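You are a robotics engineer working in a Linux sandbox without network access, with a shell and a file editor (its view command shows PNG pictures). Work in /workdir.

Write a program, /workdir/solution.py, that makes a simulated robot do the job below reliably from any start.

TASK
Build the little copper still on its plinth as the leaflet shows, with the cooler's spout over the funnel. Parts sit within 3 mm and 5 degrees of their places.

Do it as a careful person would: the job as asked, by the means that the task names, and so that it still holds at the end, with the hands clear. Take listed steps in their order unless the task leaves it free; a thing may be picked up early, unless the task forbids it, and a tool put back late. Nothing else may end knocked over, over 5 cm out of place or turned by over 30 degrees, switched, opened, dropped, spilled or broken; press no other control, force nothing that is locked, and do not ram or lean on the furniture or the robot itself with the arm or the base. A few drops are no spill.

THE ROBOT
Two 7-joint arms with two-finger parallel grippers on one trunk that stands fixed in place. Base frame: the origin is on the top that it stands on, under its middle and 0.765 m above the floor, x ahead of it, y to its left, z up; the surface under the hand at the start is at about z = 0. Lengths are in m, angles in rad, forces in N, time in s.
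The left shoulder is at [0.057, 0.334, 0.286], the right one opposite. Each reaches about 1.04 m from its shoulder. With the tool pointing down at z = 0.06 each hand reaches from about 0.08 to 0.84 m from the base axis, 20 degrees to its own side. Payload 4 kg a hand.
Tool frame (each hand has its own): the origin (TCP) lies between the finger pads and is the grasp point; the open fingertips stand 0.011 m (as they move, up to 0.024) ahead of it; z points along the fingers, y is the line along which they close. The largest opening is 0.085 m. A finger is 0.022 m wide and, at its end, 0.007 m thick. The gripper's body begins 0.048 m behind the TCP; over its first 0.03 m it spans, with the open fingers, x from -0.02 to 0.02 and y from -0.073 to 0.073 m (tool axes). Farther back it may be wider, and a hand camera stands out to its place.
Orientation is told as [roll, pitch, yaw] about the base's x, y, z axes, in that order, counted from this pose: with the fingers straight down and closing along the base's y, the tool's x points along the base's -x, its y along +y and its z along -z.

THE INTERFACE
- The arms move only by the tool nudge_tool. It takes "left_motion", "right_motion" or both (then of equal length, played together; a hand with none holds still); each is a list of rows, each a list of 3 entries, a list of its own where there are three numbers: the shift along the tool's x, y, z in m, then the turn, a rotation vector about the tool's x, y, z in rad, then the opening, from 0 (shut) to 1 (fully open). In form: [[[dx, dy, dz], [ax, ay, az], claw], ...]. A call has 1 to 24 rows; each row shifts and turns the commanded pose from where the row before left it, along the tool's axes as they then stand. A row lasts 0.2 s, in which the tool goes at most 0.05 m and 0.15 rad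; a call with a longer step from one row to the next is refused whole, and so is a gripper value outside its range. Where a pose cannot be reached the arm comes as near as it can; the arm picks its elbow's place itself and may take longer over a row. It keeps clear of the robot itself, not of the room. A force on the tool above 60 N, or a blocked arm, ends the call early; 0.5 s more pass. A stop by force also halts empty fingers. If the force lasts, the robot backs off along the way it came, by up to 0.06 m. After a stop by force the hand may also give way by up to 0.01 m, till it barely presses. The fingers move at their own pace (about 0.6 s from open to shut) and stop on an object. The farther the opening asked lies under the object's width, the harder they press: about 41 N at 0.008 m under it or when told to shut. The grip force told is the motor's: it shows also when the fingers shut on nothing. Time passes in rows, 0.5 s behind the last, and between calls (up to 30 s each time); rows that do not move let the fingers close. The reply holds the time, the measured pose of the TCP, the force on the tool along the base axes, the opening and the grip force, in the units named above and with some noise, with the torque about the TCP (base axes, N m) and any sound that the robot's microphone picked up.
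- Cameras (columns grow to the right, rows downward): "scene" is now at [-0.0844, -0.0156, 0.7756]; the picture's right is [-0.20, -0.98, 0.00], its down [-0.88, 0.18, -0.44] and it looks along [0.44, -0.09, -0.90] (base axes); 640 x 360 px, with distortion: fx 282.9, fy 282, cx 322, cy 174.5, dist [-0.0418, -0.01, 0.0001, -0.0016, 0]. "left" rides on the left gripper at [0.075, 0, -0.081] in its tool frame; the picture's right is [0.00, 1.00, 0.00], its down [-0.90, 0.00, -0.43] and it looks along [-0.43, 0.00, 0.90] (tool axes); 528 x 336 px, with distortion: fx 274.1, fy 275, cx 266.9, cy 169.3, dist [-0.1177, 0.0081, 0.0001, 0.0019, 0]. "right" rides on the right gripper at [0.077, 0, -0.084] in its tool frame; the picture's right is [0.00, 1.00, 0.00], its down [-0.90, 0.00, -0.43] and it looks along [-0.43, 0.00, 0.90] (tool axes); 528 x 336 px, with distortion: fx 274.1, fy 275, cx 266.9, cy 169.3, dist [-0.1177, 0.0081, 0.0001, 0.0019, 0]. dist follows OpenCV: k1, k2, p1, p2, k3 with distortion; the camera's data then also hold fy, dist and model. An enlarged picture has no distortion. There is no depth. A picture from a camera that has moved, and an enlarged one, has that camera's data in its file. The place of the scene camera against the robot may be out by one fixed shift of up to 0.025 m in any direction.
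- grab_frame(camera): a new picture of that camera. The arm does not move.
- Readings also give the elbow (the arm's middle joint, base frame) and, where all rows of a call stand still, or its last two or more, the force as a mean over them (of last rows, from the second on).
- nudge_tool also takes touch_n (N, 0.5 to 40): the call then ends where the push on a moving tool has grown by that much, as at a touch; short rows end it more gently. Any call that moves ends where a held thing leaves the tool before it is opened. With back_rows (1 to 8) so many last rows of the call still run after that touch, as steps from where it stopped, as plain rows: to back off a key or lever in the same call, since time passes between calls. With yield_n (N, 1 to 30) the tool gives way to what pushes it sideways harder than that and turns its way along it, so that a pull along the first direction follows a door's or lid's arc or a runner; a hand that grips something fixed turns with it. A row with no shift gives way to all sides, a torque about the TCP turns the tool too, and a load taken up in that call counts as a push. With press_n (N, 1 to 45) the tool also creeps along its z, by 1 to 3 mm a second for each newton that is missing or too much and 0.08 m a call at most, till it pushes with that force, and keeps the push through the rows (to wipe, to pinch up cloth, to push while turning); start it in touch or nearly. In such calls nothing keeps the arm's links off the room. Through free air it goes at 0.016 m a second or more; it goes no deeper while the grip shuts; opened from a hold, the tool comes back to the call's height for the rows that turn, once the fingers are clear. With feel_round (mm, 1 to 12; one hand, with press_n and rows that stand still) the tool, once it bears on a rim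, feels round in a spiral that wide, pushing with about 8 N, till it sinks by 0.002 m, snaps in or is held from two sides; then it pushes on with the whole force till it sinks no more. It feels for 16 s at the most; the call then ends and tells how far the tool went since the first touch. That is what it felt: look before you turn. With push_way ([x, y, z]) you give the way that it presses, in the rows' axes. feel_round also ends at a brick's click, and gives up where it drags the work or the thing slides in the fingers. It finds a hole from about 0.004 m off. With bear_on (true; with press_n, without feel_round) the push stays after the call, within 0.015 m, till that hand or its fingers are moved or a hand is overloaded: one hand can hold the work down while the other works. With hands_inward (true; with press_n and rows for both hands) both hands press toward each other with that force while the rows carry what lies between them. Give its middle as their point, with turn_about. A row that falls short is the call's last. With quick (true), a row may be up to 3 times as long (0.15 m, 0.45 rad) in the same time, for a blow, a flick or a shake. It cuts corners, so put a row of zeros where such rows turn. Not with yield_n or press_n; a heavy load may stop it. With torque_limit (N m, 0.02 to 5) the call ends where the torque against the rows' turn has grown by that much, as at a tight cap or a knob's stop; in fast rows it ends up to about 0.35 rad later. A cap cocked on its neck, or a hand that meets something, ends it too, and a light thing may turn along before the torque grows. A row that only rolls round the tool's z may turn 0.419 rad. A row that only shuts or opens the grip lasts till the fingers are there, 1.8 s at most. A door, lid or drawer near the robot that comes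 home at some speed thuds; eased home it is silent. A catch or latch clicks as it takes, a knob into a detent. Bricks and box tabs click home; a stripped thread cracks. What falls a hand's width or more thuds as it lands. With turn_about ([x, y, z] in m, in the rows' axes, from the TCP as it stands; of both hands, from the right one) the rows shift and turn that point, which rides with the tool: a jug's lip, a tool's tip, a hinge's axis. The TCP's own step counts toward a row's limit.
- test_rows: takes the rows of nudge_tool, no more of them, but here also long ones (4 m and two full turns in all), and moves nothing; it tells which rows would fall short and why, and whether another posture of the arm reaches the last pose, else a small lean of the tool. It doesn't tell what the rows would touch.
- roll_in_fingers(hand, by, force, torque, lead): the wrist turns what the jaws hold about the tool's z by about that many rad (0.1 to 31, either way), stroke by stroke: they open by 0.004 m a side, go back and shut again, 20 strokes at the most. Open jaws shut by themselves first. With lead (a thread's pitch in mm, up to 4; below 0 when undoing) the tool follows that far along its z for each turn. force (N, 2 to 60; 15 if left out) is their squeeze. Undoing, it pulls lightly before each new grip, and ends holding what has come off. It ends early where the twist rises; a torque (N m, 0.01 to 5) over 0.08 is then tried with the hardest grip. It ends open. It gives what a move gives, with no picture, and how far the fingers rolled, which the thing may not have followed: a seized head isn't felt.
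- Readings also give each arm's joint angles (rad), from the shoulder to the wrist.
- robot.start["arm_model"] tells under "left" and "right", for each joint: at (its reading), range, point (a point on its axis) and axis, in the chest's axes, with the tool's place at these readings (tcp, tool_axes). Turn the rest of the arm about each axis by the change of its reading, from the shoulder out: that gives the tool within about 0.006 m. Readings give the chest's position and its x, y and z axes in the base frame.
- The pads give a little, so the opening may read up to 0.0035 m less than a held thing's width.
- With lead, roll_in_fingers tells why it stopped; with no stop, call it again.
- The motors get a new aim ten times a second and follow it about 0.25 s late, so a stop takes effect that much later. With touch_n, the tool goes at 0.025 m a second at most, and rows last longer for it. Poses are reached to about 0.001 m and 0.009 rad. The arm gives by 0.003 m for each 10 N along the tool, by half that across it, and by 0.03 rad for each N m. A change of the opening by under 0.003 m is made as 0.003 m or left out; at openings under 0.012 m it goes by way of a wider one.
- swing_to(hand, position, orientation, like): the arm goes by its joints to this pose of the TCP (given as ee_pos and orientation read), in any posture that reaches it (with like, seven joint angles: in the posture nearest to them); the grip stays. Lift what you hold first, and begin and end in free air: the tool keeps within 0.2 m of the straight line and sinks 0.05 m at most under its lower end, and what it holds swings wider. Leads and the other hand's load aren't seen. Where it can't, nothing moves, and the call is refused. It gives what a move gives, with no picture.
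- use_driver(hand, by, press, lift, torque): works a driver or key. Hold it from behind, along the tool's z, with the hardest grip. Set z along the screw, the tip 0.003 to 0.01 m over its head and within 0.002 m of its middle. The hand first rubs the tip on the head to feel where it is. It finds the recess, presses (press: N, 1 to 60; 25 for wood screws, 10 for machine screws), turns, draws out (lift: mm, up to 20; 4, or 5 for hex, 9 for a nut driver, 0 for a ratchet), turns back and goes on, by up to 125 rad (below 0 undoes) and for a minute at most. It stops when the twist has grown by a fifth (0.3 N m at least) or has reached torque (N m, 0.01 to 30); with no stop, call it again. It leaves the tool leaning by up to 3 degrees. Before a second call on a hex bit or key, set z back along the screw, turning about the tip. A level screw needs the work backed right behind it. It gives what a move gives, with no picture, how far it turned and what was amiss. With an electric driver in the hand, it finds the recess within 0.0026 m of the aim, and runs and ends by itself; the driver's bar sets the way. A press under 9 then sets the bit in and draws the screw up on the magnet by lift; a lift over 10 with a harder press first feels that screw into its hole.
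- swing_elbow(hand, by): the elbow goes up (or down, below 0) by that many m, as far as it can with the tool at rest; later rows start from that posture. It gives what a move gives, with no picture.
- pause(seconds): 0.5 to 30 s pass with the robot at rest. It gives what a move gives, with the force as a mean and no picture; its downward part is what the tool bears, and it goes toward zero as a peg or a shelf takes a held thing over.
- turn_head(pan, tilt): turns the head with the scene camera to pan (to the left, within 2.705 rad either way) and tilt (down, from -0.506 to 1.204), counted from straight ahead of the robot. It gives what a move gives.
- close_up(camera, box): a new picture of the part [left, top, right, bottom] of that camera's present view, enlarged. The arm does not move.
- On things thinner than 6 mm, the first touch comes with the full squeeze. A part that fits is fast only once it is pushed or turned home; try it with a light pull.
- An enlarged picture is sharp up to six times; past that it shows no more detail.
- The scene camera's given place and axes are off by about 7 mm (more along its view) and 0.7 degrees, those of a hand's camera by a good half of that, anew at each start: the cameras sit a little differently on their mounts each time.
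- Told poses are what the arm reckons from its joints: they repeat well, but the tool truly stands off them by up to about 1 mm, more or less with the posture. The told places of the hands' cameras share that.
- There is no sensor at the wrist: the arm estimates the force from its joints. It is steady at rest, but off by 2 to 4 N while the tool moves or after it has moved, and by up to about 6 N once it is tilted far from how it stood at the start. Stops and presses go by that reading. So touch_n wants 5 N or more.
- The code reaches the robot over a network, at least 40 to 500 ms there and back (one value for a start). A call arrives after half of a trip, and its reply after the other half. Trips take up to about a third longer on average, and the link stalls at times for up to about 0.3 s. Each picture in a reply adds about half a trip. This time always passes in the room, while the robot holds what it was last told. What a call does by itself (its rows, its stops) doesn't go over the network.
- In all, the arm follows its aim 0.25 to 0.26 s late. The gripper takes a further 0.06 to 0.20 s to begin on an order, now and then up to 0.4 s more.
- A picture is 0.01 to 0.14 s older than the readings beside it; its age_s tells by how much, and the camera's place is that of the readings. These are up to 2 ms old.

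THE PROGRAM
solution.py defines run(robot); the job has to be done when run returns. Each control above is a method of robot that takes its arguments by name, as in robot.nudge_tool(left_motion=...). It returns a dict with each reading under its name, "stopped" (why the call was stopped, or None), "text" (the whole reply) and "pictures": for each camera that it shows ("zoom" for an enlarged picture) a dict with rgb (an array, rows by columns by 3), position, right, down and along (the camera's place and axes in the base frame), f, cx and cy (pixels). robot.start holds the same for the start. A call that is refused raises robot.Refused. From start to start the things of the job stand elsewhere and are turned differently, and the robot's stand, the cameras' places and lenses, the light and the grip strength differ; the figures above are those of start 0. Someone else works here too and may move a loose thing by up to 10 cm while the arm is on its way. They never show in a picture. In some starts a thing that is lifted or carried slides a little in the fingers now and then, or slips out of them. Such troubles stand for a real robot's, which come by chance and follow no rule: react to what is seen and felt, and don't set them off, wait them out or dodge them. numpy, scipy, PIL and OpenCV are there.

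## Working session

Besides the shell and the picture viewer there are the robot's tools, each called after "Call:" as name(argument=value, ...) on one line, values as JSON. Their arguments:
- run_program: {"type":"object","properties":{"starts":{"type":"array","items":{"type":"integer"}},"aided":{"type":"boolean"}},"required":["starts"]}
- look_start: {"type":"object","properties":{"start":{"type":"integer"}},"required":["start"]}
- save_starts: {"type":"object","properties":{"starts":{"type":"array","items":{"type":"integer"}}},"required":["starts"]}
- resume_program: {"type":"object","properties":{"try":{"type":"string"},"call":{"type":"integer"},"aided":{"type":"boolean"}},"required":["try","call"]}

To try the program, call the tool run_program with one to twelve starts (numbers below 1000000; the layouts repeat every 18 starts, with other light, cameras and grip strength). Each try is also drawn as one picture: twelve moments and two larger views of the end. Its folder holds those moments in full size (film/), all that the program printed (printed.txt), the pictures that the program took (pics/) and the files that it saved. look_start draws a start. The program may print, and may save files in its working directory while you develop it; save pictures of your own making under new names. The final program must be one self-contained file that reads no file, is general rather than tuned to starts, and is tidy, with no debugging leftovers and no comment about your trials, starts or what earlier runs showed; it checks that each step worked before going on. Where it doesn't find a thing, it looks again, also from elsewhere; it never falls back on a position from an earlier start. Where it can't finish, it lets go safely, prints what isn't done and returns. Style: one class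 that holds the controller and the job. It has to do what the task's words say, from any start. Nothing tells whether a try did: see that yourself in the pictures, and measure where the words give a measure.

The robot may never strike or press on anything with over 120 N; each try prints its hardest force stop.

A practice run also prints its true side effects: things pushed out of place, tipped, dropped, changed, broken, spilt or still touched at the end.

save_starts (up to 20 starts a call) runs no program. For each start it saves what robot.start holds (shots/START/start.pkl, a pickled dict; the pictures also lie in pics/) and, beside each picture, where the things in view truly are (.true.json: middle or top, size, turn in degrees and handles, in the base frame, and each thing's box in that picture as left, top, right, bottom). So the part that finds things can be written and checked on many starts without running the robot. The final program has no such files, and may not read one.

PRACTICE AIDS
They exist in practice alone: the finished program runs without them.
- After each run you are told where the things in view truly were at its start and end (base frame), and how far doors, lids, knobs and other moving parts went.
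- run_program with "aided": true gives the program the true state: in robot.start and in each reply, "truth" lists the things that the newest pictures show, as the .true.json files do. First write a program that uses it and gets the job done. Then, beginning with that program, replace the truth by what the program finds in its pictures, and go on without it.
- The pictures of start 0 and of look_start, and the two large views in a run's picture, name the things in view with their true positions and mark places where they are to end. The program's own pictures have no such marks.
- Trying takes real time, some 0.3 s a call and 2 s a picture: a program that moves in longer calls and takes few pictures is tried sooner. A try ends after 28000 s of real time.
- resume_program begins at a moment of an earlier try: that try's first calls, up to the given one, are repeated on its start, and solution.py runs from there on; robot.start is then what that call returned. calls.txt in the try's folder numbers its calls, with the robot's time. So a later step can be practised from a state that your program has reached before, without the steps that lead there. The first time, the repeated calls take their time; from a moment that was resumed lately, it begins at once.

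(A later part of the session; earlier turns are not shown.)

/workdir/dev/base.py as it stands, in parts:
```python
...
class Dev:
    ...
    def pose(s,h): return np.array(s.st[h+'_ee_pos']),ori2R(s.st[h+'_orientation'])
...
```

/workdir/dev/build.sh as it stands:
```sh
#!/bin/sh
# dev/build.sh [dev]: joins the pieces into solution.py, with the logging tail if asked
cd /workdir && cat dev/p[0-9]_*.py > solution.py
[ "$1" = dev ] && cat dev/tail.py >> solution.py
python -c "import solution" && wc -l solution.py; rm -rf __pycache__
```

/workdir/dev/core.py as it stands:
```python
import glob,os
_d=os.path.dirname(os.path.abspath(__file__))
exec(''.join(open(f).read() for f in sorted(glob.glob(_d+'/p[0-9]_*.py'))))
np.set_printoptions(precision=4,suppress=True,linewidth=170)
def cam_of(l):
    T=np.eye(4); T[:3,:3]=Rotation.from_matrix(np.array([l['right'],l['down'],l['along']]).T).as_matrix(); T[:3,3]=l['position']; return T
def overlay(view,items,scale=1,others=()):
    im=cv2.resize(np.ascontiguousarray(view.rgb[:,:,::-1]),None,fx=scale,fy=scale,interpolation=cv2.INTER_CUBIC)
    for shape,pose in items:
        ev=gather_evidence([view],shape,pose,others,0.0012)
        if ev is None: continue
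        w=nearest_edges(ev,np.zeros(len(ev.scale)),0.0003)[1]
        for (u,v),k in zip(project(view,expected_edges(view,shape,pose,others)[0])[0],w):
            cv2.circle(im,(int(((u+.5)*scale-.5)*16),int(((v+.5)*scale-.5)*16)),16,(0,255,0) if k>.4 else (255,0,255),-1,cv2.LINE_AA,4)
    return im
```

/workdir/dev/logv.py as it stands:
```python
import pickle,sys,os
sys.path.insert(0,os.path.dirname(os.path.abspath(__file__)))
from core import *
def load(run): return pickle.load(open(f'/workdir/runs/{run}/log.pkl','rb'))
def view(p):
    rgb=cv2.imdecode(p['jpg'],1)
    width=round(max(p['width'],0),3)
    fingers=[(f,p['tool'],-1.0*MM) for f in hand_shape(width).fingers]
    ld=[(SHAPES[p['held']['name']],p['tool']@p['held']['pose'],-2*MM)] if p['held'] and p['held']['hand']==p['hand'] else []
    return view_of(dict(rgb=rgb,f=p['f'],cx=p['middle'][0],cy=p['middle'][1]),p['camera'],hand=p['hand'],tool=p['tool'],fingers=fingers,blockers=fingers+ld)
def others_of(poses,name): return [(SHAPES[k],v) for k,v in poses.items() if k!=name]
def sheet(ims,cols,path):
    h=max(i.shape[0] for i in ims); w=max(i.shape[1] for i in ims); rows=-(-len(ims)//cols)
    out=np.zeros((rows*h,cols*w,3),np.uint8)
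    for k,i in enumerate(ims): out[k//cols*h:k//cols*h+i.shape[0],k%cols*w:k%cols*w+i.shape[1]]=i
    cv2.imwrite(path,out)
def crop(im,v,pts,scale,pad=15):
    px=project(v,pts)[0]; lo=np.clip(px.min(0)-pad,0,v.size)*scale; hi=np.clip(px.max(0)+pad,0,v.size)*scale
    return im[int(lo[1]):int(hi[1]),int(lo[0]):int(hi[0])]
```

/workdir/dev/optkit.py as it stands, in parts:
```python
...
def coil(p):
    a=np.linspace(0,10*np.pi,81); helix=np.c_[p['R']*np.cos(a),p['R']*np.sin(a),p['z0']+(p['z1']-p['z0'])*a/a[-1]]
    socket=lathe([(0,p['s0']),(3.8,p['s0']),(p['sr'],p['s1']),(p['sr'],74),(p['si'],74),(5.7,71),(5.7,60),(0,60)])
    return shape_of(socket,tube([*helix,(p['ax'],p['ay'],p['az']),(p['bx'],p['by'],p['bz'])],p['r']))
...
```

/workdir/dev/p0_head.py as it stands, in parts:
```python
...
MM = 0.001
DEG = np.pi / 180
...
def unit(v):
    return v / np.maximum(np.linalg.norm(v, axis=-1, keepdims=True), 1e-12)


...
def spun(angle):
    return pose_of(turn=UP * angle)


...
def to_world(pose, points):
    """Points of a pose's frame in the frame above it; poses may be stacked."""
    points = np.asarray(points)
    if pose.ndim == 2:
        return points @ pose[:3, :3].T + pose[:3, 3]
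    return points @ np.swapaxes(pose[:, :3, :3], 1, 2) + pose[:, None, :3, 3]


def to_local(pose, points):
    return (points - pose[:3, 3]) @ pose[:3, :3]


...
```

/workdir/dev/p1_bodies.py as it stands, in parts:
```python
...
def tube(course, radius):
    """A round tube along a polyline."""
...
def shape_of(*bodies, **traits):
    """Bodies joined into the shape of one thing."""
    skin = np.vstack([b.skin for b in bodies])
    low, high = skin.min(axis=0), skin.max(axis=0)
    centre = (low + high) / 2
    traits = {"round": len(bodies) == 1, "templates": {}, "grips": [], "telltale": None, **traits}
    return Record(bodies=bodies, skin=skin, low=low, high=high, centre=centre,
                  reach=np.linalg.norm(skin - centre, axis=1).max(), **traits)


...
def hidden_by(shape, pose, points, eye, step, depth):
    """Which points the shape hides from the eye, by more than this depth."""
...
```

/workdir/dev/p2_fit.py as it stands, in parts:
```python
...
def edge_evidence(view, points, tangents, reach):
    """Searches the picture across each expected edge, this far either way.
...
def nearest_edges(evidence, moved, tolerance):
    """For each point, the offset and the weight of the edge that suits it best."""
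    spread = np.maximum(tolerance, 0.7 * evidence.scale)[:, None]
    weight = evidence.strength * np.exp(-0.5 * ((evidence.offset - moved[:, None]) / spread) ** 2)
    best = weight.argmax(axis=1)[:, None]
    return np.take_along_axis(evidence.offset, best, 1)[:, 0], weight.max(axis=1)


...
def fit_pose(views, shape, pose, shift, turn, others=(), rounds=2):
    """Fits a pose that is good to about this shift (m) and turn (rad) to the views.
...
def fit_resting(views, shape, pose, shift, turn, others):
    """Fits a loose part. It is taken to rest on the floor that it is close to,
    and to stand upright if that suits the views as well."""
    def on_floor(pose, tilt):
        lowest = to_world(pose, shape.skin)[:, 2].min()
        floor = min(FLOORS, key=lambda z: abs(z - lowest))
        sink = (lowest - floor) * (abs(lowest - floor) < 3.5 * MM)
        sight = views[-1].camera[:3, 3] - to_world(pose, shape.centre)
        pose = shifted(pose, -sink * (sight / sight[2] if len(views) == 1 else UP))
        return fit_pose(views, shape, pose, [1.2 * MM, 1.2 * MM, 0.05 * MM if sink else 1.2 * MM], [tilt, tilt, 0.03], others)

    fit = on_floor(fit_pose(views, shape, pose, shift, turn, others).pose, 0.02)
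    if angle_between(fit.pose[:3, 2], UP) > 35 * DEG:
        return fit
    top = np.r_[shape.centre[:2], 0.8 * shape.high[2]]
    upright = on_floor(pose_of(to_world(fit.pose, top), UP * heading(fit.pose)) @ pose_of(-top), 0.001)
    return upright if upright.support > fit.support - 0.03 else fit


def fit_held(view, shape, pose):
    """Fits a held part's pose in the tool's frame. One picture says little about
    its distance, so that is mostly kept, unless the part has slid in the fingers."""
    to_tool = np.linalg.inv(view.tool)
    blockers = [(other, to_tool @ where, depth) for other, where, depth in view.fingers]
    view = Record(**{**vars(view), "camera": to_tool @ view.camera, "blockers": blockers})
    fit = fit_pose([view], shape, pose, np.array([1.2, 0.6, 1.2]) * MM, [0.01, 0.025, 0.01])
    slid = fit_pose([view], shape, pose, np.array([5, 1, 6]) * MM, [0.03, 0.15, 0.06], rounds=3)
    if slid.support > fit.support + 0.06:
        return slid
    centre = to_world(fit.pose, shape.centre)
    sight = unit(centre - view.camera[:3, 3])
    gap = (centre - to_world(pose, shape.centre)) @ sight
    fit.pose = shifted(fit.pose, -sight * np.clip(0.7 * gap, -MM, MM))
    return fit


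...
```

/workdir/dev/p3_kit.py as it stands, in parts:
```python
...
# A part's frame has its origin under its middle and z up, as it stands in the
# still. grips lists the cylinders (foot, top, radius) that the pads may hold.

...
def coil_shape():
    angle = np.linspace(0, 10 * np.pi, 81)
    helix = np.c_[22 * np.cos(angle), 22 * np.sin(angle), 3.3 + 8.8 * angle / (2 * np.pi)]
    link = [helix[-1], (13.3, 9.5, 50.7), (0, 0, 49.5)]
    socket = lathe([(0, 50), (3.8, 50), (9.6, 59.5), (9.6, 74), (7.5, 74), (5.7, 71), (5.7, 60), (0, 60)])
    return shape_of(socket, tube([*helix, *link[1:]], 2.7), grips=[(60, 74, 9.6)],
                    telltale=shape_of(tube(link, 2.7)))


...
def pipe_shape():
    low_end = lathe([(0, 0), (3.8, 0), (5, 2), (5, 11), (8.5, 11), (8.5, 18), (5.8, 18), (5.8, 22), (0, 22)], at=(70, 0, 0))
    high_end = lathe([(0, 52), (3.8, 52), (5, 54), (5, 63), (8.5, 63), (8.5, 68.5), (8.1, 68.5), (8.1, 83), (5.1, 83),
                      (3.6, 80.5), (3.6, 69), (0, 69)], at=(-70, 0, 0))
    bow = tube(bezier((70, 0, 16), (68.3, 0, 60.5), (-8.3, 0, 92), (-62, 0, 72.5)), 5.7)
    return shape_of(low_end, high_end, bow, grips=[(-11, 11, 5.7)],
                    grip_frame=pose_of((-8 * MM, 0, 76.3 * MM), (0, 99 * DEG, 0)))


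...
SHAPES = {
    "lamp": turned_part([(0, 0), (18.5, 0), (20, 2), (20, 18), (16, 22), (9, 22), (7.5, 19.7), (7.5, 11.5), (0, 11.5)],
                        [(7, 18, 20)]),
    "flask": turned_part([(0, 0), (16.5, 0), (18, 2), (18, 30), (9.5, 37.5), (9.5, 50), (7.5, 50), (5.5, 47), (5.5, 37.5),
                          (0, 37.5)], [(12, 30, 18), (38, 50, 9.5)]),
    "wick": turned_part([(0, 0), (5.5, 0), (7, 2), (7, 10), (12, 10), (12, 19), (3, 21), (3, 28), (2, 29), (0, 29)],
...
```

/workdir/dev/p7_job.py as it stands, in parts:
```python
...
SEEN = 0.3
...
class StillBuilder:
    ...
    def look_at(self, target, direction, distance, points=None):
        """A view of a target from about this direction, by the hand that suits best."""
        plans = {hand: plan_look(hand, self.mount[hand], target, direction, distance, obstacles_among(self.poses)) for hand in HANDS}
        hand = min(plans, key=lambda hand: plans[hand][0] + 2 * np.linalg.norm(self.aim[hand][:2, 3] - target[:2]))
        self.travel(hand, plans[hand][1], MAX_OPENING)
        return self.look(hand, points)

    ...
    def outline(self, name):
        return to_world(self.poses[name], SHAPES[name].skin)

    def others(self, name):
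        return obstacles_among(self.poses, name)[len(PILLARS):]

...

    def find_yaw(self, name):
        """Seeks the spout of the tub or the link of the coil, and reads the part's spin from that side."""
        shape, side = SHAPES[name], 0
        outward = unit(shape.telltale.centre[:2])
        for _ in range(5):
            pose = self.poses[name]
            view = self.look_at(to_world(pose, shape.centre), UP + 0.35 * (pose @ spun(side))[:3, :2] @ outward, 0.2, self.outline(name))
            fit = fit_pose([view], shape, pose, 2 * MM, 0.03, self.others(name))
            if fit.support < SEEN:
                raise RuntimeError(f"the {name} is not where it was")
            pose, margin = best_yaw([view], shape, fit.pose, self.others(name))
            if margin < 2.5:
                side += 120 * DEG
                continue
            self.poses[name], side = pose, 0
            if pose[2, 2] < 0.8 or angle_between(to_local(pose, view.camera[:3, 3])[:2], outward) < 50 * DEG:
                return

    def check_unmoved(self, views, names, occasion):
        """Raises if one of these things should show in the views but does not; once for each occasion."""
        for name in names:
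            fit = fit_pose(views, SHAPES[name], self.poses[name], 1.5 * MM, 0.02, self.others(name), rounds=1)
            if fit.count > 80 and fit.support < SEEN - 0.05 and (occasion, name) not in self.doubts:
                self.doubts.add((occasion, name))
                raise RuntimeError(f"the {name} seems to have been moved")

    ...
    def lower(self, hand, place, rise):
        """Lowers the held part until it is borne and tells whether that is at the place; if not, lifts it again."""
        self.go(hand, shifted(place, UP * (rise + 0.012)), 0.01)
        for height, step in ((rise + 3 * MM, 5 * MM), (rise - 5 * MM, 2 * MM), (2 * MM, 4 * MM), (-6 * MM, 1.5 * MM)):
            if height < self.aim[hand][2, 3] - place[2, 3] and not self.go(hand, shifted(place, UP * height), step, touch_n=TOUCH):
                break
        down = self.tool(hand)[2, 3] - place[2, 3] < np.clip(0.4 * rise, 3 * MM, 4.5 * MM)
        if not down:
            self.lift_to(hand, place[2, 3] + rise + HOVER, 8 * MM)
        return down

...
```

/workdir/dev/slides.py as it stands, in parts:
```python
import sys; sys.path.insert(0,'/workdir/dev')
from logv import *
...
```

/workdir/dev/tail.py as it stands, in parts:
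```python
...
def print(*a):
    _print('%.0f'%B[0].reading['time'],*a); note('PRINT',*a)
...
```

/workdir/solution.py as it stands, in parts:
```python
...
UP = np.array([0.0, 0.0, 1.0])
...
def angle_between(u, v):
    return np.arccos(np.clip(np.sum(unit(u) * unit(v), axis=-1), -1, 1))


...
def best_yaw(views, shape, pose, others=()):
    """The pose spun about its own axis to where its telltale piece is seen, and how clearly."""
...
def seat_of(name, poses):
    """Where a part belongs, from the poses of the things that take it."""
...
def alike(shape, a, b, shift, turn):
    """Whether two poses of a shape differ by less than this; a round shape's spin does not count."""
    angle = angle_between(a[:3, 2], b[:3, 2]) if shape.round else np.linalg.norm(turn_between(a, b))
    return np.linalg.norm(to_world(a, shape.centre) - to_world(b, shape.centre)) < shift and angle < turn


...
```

View /tmp/o.png

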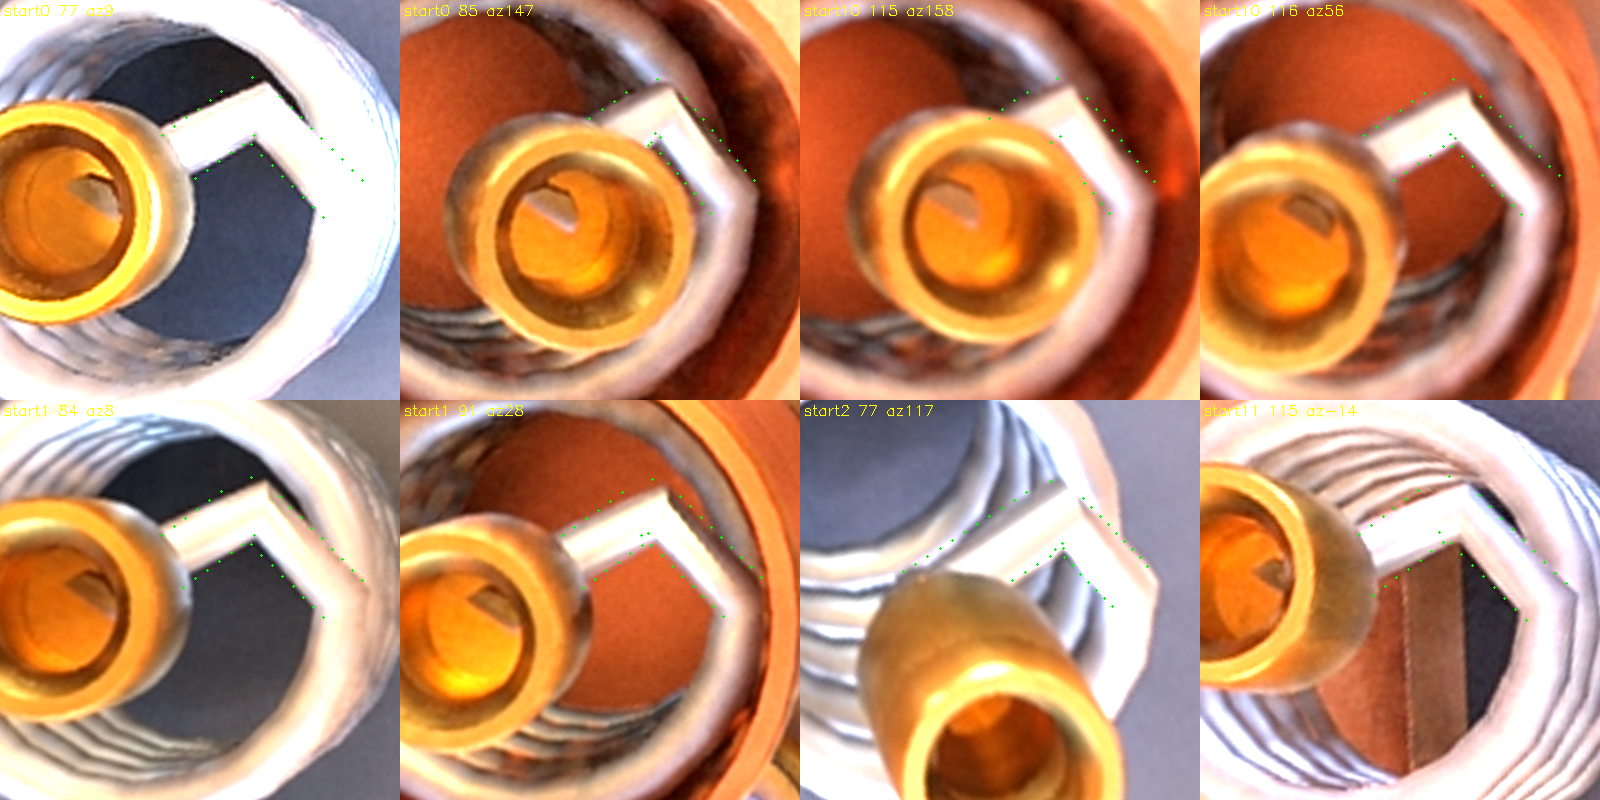

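```bash
cd /workdir && export OMP_NUM_THREADS=1 OPENBLAS_NUM_THREADS=1 && cat > /tmp/coil3.py <<'EOF'
import sys; sys.path.insert(0,'/workdir/dev')
from logv import *
import pickle
from scipy.optimize import minimize
data=pickle.load(open('/tmp/coil.pkl','rb'))
S=SHAPES['coil']
D=[(view(p),P,p) for run,i,p,P in data if (run,i) not in [('013_start0',79),('013_start0',83)]]
socket=shape_of(S.bodies[0])
def link_edges(x,eye):
    a=np.array([22,0,x[0]])*MM; c=np.array(x[1:4])*MM; e=np.array([0,0,x[4]])*MM; r=x[5]*MM
    pts=[];tan=[]
    for p,q,lo,hi in ((a,c,0.12,0.85),(c,e,0.12,0.8)):
        cen=p+(q-p)*np.linspace(lo,hi,10)[:,None]; al=unit(q-p)
        ac=r*unit(np.cross(al,unit(eye-cen)))
        pts+= [cen+ac,cen-ac]; tan+=[np.tile(al,(10,1))]*2
    return np.vstack(pts),np.vstack(tan)
def score(x,tol=0.35,dy=0,DD=None):
    tot=0
    for v,P,p in DD or D:
        P=P@spun(dy)
        eye=to_local(P,v.camera[:3,3])
        pts,tan=link_edges(x,eye)
        h=hidden_by(socket,np.eye(4),pts,eye,1*MM,0.0)
        if (~h).sum()<3: continue
        o,s,n,sc=edge_evidence(v,to_world(P,pts[~h]),tan[~h]@P[:3,:3].T,1.5*MM)
        ev=Record(offset=o,strength=s,scale=sc)
        tot+=(nearest_edges(ev,0*sc,tol*MM)[1]-0.2).sum()
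    return tot/len(DD or D)
x0=np.array([47.3,13.3,9.5,50.7,49.5,2.7]); print(score(x0))
rng=np.random.default_rng(0)
best=[]
for start in ([47.3,14,9,50.5,56,2.3],[47.3,14,9,52,60,2.3],[47.3,13.5,9,49,52,2.3]):
    m=np.array(start,float); sd=np.array([1,.7,.7,1.5,3,.15])
    for it in range(10):
        X=m+rng.normal(size=(40,6))*sd; f=np.array([score(x) for x in X]); el=X[np.argsort(-f)[:8]]
        m=el.mean(0); sd=0.6*sd+0.4*el.std(0)
    print(m,score(m)); best.append((score(m),m))
m=max(best,key=lambda b:b[0])[1]
for d in D:
    ys=np.arange(-8,8.1,.25); s=ndimage.gaussian_filter1d([score(m,0.5,y*DEG,[d]) for y in ys],2)
    eye=to_local(d[1],d[0].camera[:3,3])
    print('az %.0f err %.1f s %.1f'%(np.arctan2(eye[1],eye[0])/DEG,ys[s.argmax()],s.max()),end=' | ')
EOF
time python /tmp/coil3.py
```

```text
6.951305872273835
[46.9077 14.162   9.4713 51.581  51.8236  2.3726] 11.636746473672291
[47.0226 14.2599  9.4638 51.2062 54.8353  2.4167] 11.142968591634636
[46.4301 14.2016  9.5006 51.9389 50.4316  2.3858] 11.805036305138533
az -173 err -0.8 s 7.4 | az 9 err -0.2 s 16.5 | az -10 err 1.8 s 18.1 | az 147 err -0.2 s 11.7 | az -28 err -0.8 s 16.3 | az 153 err -1.0 s 11.7 | az 120 err 0.2 s 17.9 | az 121 err 0.8 s 16.4 | az -63 err -3.2 s 11.6 | az 158 err -1.8 s 8.3 | az 56 err 0.0 s 18.3 | az 148 err 0.5 s 10.5 | az 144 err -1.0 s 10.9 | az -69 err -3.2 s 12.2 | az 152 err -1.8 s 10.1 | az 51 err -1.0 s 17.2 | az 8 err 0.8 s 16.9 | az 121 err 0.5 s 17.2 | az 122 err 0.0 s 20.6 | az 28 err 0.2 s 20.2 | az 10 err 0.2 s 17.3 | az 117 err -0.5 s 19.2 | az 118 err -0.5 s 17.6 | az 30 err 1.0 s 18.7 | az 8 err 0.5 s 19.5 | az -14 err -1.0 s 19.6 | az -13 err 3.0 s 15.2 | az 28 err 0.5 s 14.8 | 
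real	0m26.085s
user	0m25.207s
sys	0m0.270s
```

```bash
cd /workdir && export OMP_NUM_THREADS=1 OPENBLAS_NUM_THREADS=1 && cat > /tmp/coil4.py <<'EOF'
import sys; sys.path.insert(0,'/workdir/dev')
from logv import *
import pickle
data=pickle.load(open('/tmp/coil.pkl','rb'))
D=[(view(p),P,p) for run,i,p,P in data][::2]
sock=SHAPES['coil'].bodies[0]
def mk(n,R,r,z0,z1):
    angle = np.linspace(0, 10 * np.pi, 5*n+1)
    helix = np.c_[R * np.cos(angle), R * np.sin(angle), z0 + (z1-z0) * angle / (10 * np.pi)]
    link = [helix[-1], (14.2, 9.5, 51.8), (0, 0, 51)]
    return shape_of(sock, tube([*helix, *link[1:]], r), telltale=shape_of(tube(link, 2.4)))
def sc(*a):
    S=mk(*a)
    return np.mean([fit_pose([v],S,P,[1*MM,1*MM,0.3*MM],[0.002,0.002,0.0001],others_of(p['poses'],'coil'),rounds=0).support for v,P,p in D])
for a in [(16,22,2.7,3.3,47.3),(16,22,2.4,3.3,47.3),(12,22,2.4,3.3,47.3),(14,22,2.4,3.3,47.3),(12,22.4,2.4,3.3,47.3),(16,22,2.4,2.6,46.6),(12,22,2.5,2.6,46.6),(14,22,2.5,2.6,46.6),(12,22.3,2.5,2.6,46.6),(12,22,2.5,4,46.6),(12,22,2.5,3,48),(10,22.3,2.5,2.6,46.6),(18,22,2.5,2.6,46.6)]:
    print(a,'%.3f'%sc(*a),flush=True)
EOF
time python /tmp/coil4.py
```

```text
(16, 22, 2.7, 3.3, 47.3) 0.494
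(16, 22, 2.4, 3.3, 47.3) 0.494
(12, 22, 2.4, 3.3, 47.3) 0.485
(14, 22, 2.4, 3.3, 47.3) 0.489
(12, 22.4, 2.4, 3.3, 47.3) 0.461
(16, 22, 2.4, 2.6, 46.6) 0.481
(12, 22, 2.5, 2.6, 46.6) 0.480
(14, 22, 2.5, 2.6, 46.6) 0.483
(12, 22.3, 2.5, 2.6, 46.6) 0.481
(12, 22, 2.5, 4, 46.6) 0.480
(12, 22, 2.5, 3, 48) 0.479
(10, 22.3, 2.5, 2.6, 46.6) 0.471
(18, 22, 2.5, 2.6, 46.6) 0.493
real	0m11.379s
user	0m10.818s
sys	0m0.219s
```

```bash
cd /workdir && grep -E "coil" runs/013_start10/log.txt | grep -v -E "IDENT|unmoved" | cut -c1-175
```

```text
 421.5 c221  loose coil sup 0.52 n 3356 [0.01 0.09 0.  ] [-0.01 -0.   -0.04] tilt 0.0 truth d [-0.28 -1.26 -0.31] tilt 0 yaw -91.0
 505.1 c259  loose coil sup 0.49 n 3551 [-0.04 -0.03 -0.  ] [ 0.   -0.    0.83] tilt 0.0 truth d [-0.32 -1.28 -0.31] tilt 0 yaw -91.0
 681.3 c367  yaw coil [0.3  0.14 0.44] [-0.22  0.06 -0.65] -91.0 truth d [-0.02 -1.15  0.13] tilt 0 yaw -91.0
 681.3 c367 PLAN coil right cost 0.8 w 19 open 35 lean 15>15 goal [292.23 -60.83 105.98] real 835
 701.2 c372  loose coil sup 0.49 n 611 [-0.94 -0.26 -0.45] [ 0.21 -0.05  0.93] tilt 0.0 truth d [-0.96 -1.4  -0.32] tilt 0 yaw -91.0
 711.4 c379  held coil sup 0.55 n 600 [ 1.22 -0.8   0.33] [-0.37  0.86  0.1 ] truth d [-1.37 -0.55 -0.7 ] tilt 0 yaw -91.0
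 717.1 c384  held coil sup 0.52 n 598 [ 0.01 -0.17 -0.14] [ 0.02  0.09 -0.01] truth d [-1.43 -0.65 -0.52] tilt 1 yaw -97.0
 725.7 c389  LOWER coil above -1.0 lateral [0.1  1.03] F [-0.1 -1.1  1.7] truth d [-0.58  0.62 -0.67] tilt 0 yaw -97.0
 729.1 c393  standing coil sup 0.49 n 392 [ 0.38 -1.44 -0.  ] [ 0.1  -0.46 -0.1 ] truth d [-0.2  -0.82  0.35] tilt 0 yaw -98.0
 747.6 c400  yaw coil [-0.41 -0.15 -0.68] [-0.08  0.93 -3.34] -99.2 truth d [-0.61 -0.97 -0.32] tilt 0 yaw -98.0
 747.6 c400 PLAN coil right cost 0.4 w 19 open 35 lean 0>0 goal [292.15 -61.05 106.04] real 913
 753.8 c403  loose coil sup 0.50 n 422 [ 0.04  0.04 -0.27] [ 0.5  -0.99 -2.97] tilt 1.0 truth d [-0.56 -0.93 -0.6 ] tilt 0 yaw -98.0
 764.0 c410  held coil sup 0.58 n 509 [ 0.97 -1.13  0.38] [-0.12  0.25 -0.02] truth d [-1.   -1.26 -0.66] tilt 0 yaw -98.0
 768.2 c415  held coil sup 0.55 n 503 [ 0.13 -0.04 -0.14] [-0.12 -0.26  0.03] truth d [-0.79 -0.87 -0.09] tilt 1 yaw -92.0
 776.8 c420  LOWER coil above -0.9 lateral [0.27 0.49] F [ 1.3 -1.3  0.2] truth d [-0.31 -0.02 -0.52] tilt 1 yaw -92.0
 780.3 c424  standing coil sup 0.44 n 437 [-0.72 -0.75 -0.  ] [ 0.14 -0.24 -0.5 ] truth d [-1.03 -0.76  0.4 ] tilt 0 yaw -92.0
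 797.5 c430  yaw coil [ 0.39 -0.51 -0.73] [-0.38 -0.24 -0.76] -97.2 truth d [-0.63 -1.28 -0.33] tilt 0 yaw -92.0
 924.4 c518  standing coil sup 0.32 n 91 [ 0.1   0.06 -0.  ] [-0.    0.    0.02] truth d [-0.24 -1.42  0.4 ] tilt 0 yaw -92.0
```

```bash
cd /workdir && grep -c "its spin is read" dev/solution_013_dev.txt; for s in 1 2 11; do grep -E "(loose|held|standing|yaw) (coil|tub)" runs/014_start$s/log.txt | cut -c1-150 | awk '{$1="";$2="";print}' | grep -v "standing tub" | cut -c1-140; done | head -48
```

```text
0
  yaw tub [-0.56 0.83 0.74] [ 0.13 -0.23 -1.25] -77.7 truth d [-27.12 6.92 0.24] tilt 0 yaw 47.0
  loose tub sup 0.75 n 398 [ 0.45 -0.25 -0.74] [-0.12 0.23 -0. ] tilt 0.0 truth d [-26.67 6.68 -0.5 ] tilt 0 yaw 47.0
  held tub sup 0.90 n 228 [-0.48 -0.89 -0.5 ] [ 0.07 -0.22 -0.02] truth d [-26.21 6.76 0.58] tilt 0 yaw 47.0
  held tub sup 0.80 n 228 [ 0.06 -0.03 0.03] [ 0.03 0.09 -0.01] truth d [-24.93 11.5 0.42] tilt 1 yaw 36.0
  yaw tub [ 25.26 -13.06 0.02] [ 0.21 -0. 124.75] 36.3 truth d [ 0.76 -1.04 -0.18] tilt 0 yaw 36.0
  loose tub sup 0.75 n 438 [-0.02 0.62 0.32] [-0.05 -0.06 0. ] tilt 0.0 truth d [ 0.74 -0.42 0.14] tilt 0 yaw 36.0
  held tub sup 0.78 n 392 [-0.15 -0.63 -0.03] [-0.48 0.21 0. ] truth d [ 0.52 -1.41 1.11] tilt 1 yaw 37.0
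  held tub sup 0.70 n 392 [0.04 0.02 0.11] [ 0.03 0.21 -0. ] truth d [ 1. -1.14 0.07] tilt 0 yaw -88.0
  yaw tub [-0.48 0.12 0.31] [ 0.17 -0.38 0.5 ] -87.7 truth d [ 0.91 -1.41 0.03] tilt 0 yaw -88.0
  yaw coil [0.26 1.1 0.26] [0.24 0.03 0.75] -90.0 truth d [ 1.06 -0.88 -0.04] tilt 0 yaw -91.0
  loose coil sup 0.56 n 606 [-0.85 -1.83 -0.62] [-1.14 0.42 0.01] tilt 1.0 truth d [ 0.21 -2.71 -0.66] tilt 0 yaw -91.0
  held coil sup 0.60 n 585 [-0.22 -1.23 -0.44] [ 0.76 1.84 -0.23] truth d [ 0.18 -1.16 -1.09] tilt 0 yaw -91.0
  held coil sup 0.56 n 589 [ 0.02 -0.15 -0.18] [ 0.19 -0.06 -0.06] truth d [ 1.15 -1.57 -0.41] tilt 1 yaw -90.0
  standing coil sup 0.50 n 388 [ 0.88 -1.56 0. ] [-0.17 0.23 0.01] truth d [ 0.93 -1.84 0.48] tilt 0 yaw -89.0
  yaw coil [ 0.21 -0.33 -0.47] [-0.4 -0.41 -0.5 ] -88.5 truth d [ 1.13 -2.17 0.01] tilt 0 yaw -89.0
  standing coil sup 0.62 n 95 [ 0.25 0.34 -0. ] [-0.01 -0. 0. ] truth d [ 1.32 -2.1 0.48] tilt 0 yaw -89.0
  standing coil sup 0.48 n 92 [-0.12 0.12 -0. ] [-0.01 -0. 0. ] truth d [ 1.2 -0.98 0.48] tilt 0 yaw -88.0
  yaw tub [-0.4 -0.16 0.13] [-0.27 -0.17 0.25] -75.9 truth d [-0.03 -1.01 -0.37] tilt 0 yaw -76.0
  loose tub sup 0.65 n 437 [-0.05 0.8 -0.13] [ 0.29 0.17 -0. ] tilt 0.0 truth d [-0.08 -0.21 -0.5 ] tilt 0 yaw -76.0
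  held tub sup 0.69 n 396 [ 0.02 -1.65 -0.11] [-0.14 -0.42 -0. ] truth d [ 0.42 -1.03 0.35] tilt 0 yaw -76.0
  held tub sup 0.72 n 397 [ 0. -0.08 0.11] [-0.18 0.28 -0. ] truth d [ 0.22 -0.83 0.43] tilt 0 yaw -92.0
  yaw tub [-0.18 -0.95 0.1 ] [ 0.54 -0.02 -0.25] -91.5 truth d [ 0.59 -1.71 -0.34] tilt 0 yaw -92.0
  yaw coil [-0.49 0.17 0.78] [ 0.27 -0.04 0.25] -90.7 truth d [-0.21 -1.93 0.48] tilt 0 yaw -91.0
  loose coil sup 0.56 n 602 [-0.07 -0.22 -1.18] [-1.27 0.33 0.01] tilt 1.1 truth d [-0.28 -2.16 -0.7 ] tilt 0 yaw -91.0
  held coil sup 0.56 n 572 [-0.74 -1.59 -0.58] [ 0.26 -0.35 -0.07] truth d [-0.41 -1.4 -0.03] tilt 0 yaw -92.0
  held coil sup 0.56 n 586 [ 0.91 -0.41 0.12] [ 0.31 1.73 -0.09] truth d [ 0.34 -0.25 -0.91] tilt 2 yaw -92.0
  standing coil sup 0.55 n 389 [ 1.14 -1.03 -0. ] [ 0.08 -0.5 -0.01] truth d [ 1.11 -1.32 0.39] tilt 0 yaw -92.0
  yaw coil [ 0.01 -0.61 -1.13] [-0.68 0.08 2.49] -88.7 truth d [ 1.12 -1.92 -0.74] tilt 0 yaw -92.0
  standing coil sup 0.32 n 165 [-0.95 0.41 -0. ] [-0.01 0.05 0. ] truth d [ 0.46 -1.83 0.39] tilt 0 yaw -92.0
  loose tub sup 0.64 n 1945 [-0.08 0. -0. ] [ 0.01 -0. -0. ] tilt 0.0 truth d [ 0.75 0.41 -0.5 ] tilt 0 yaw 74.0
  loose coil sup 0.56 n 3210 [ 0.02 0.03 -0. ] [-0. 0.01 -0. ] tilt 0.0 truth d [ 1.24 0.39 -0.32] tilt 0 yaw 89.0
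  yaw tub [-0.3 0.04 -0.01] [-0.1 0.11 -0.25] 73.8 truth d [ 0.45 0.45 -0.51] tilt 0 yaw 74.0
  loose tub sup 0.77 n 447 [-0.11 -0.16 0.01] [ 0.11 -0.12 0. ] tilt 0.0 truth d [ 0.34 0.28 -0.5 ] tilt 0 yaw 74.0
  held tub sup 0.75 n 400 [-2.38 0.01 -0.3 ] [-0.04 -0.13 0.01] truth d [1.29 0.34 0.5 ] tilt 1 yaw 74.0
  held tub sup 0.82 n 400 [-0.12 0.05 0.22] [-0.02 -0.05 0.01] truth d [1.22 0.74 0.55] tilt 0 yaw 72.0
  yaw tub [ 0.06 0.34 -0.12] [ 0.12 -0.09 0. ] 71.9 truth d [ 1.25 0.76 -0.72] tilt 0 yaw 72.0
  loose coil sup 0.55 n 2949 [ 0.1 -0.17 0. ] [ 0. -0. 0.] tilt 0.0 truth d [ 1.33 0.22 -0.31] tilt 0 yaw 89.0
  yaw coil [-0.36 -0.04 0.45] [-0.04 0.05 0.5 ] 89.7 truth d [0.97 0.18 0.14] tilt 0 yaw 89.0
  loose coil sup 0.57 n 605 [ 0.03 -0.04 -0.45] [ 0.03 -0.04 0. ] tilt 0.0 truth d [ 1.01 0.14 -0.31] tilt 0 yaw 89.0
  held coil sup 0.65 n 483 [-0.64 -0.13 -0.42] [ 0.02 -0.55 0. ] truth d [ 1.27 -0.82 0.02] tilt 0 yaw 90.0
  held coil sup 0.57 n 490 [0.8 0.06 0.03] [-0.1 0.44 -0. ] truth d [1.28 0.65 0.06] tilt 0 yaw 71.0
  standing coil sup 0.52 n 423 [ 0.69 0.67 -0. ] [ 0.33 -0.52 -0. ] truth d [1.13 0.63 0.16] tilt 0 yaw 71.0
  yaw coil [-0.09 -0.54 -1.24] [0.16 0.09 1.25] 73.0 truth d [ 1.04 0.09 -1.08] tilt 0 yaw 71.0
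  standing coil sup 0.49 n 977 [-0.14 -0.16 -0. ] [-0.36 -0.37 -0. ] truth d [1.13 0.24 0.16] tilt 0 yaw 71.0
  standing coil sup 0.52 n 924 [-0.27 -0.18 -0. ] [-0.32 -0.18 -0.01] truth d [0.86 0.06 0.16] tilt 0 yaw 71.0
  standing coil sup 0.49 n 894 [ 0.09 0.26 -0. ] [-0.19 -0.24 0.01] truth d [0.95 0.32 0.16] tilt 0 yaw 71.0
  standing coil sup 0.50 n 896 [ 0.39 0.19 -0. ] [-0.13 -0.05 -0.01] truth d [1.34 0.51 0.16] tilt 0 yaw 71.0
```

```bash
cd /workdir && export OMP_NUM_THREADS=1 OPENBLAS_NUM_THREADS=1 && cat > /tmp/ed.py <<'EOF'
def sub(path,a,b,count=1):
    s=open('/workdir/dev/'+path).read()
    assert s.count(a)>=1,(path,a)
    assert count==0 or s.count(a)==count,(path,a,s.count(a))
    open('/workdir/dev/'+path,'w').write(s.replace(a,b))
def between(path,a,b,new):
    s=open('/workdir/dev/'+path).read()
    i=s.index(a); j=s.index(b,i)
    open('/workdir/dev/'+path,'w').write(s[:i]+new+s[j:])
EOF
cd /tmp && python - <<'EOF'
from ed import *
sub('p3_kit.py',"link = [helix[-1], (13.3, 9.5, 50.7), (0, 0, 49.5)]","link = [(22, 0, 46.7), (14.2, 9.5, 51.8), (0, 0, 51)]")
sub('p3_kit.py',"tube([*helix, *link[1:]], 2.7)","tube([*helix, *link[1:]], 2.6)")
sub('p3_kit.py',"shape_of(tube(link, 2.7))","shape_of(tube(link, 2.4))")
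sub('p3_kit.py',"""    return shape_of(low_end, high_end, bow, grips=[(-11, 11, 5.7)],
""","""    return shape_of(low_end, high_end, bow, grips=[(-11, 11, 5.7)], slack=6 * MM,
""")
sub('p3_kit.py',"""still. grips lists the cylinders (foot, top, radius) that the pads may hold.""","""still. grips lists the cylinders (foot, top, radius) that the pads may hold,
# and slack is how far its height in the fingers may be off.""")
sub('p1_bodies.py','''"grips": [], "telltale": None, **traits}''','''"grips": [], "slack": 3.5 * MM, "telltale": None, **traits}''')
sub('p7_job.py',"< np.clip(0.4 * rise, 3 * MM, 4.5 * MM)","< SHAPES[self.held.name].slack")
sub('p2_fit.py',"    return upright if upright.support > fit.support - 0.03 else fit","    return upright if upright.support > fit.support - (0.1 if angle_between(pose[:3, 2], UP) < 0.5 * DEG else 0.03) else fit")
sub('p2_fit.py',"np.array([1.2, 0.6, 1.2]) * MM","np.array([1.2, 0.6, 0.8]) * MM")
sub('p2_fit.py',"np.array([5, 1, 6]) * MM","np.array([4, 1, 6]) * MM")
sub('p2_fit.py',"""    if slid.support > fit.support + 0.06:
""","""    rise = (to_world(slid.pose, shape.centre) - to_world(pose, shape.centre)) @ to_tool[:3, 2]
    if slid.support > fit.support + (0.06 if rise < 1 * MM else 0.2):
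""")
between('p7_job.py',"    def find_yaw(self","    def check_unmoved",'''    def find_yaw(self, name):
        """Reads the spin of the tub from its spout, or of the coil from its link, from
        three sides; one look does if it shows clearly that the part sits as it should."""
        shape, first, seat, views = SHAPES[name], self.poses[name], seat_of(name, self.poses), []
        for side in (0, 120, 240):
            outward = unit((first @ spun(side * DEG))[:3, :2] @ shape.telltale.centre[:2])
            views.append(self.look_at(to_world(first, shape.centre), UP + 0.35 * outward, 0.2, self.outline(name)))
            fit = fit_pose(views, shape, self.poses[name], 2 * MM, 0.03, self.others(name))
            if fit.support < SEEN:
                raise RuntimeError(f"the {name} is not where it was")
            self.poses[name], margin = best_yaw(views, shape, fit.pose, self.others(name))
            if margin > 2.5 and alike(shape, self.poses[name], seat, 2.5 * MM, 2 * DEG):
                return

''')
EOF
cd /workdir && dev/build.sh dev && python -m pyflakes solution.py 2>&1 | head; cat /tmp/w.py | head -40
```

```text
1759 solution.py
python3.13: No module named pyflakes
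import sys; sys.path.insert(0,'/workdir/dev')
from logv import *
import time
from collections import defaultdict
for run,name in (('014_start12','wick'),('014_start3','flask'),('014_start5','funnel'),('014_start2','flask'),('013_start0','tub'),('013_start0','pipe')):
    L=load(run)
    p=next(p for p in L['pics'] if len(p['poses'])==19 and len(p['built'])==list(SEATS).index(name) and not p['held'])
    poses=dict(p['poses']); loose=[n for n in SEATS if n not in p['built']]
    grips_of(name)
    for k in range(5):
        t=time.time(); pl=plan_step(name,poses,loose,defaultdict(list))
        if not pl: print(run,name,'None',time.time()-t); break
        pick=poses[pl.name]@pl.grip
        held=Record(name=pl.name,hand=pl.hand,width=pl.width,pose=np.linalg.inv(pl.grip),planned=np.linalg.inv(pl.grip))
        seated=np.allclose(pl.goal,seat_of(name,poses))
        pp=plan_place(held,pick,[pl.goal],SEATS[name][0]*MM if seated else ASIDE_RISE,obstacles_among(poses,pl.name))
        print(run,pl.name,pl.hand,'cost %.1f tilt %.0f>%.0f lean %.0f>%.0f'%(pl.cost,angle_between(poses[pl.name][:3,2],UP)/DEG,angle_between(pl.goal[:3,2],UP)/DEG,angle_between(pick[:3,2],-UP)/DEG,angle_between(pp.place[:3,2],-UP)/DEG),pl.goal[:3,3],'t %.1f'%(time.time()-t))
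        poses[pl.name]=pl.goal
        if seated: break
```

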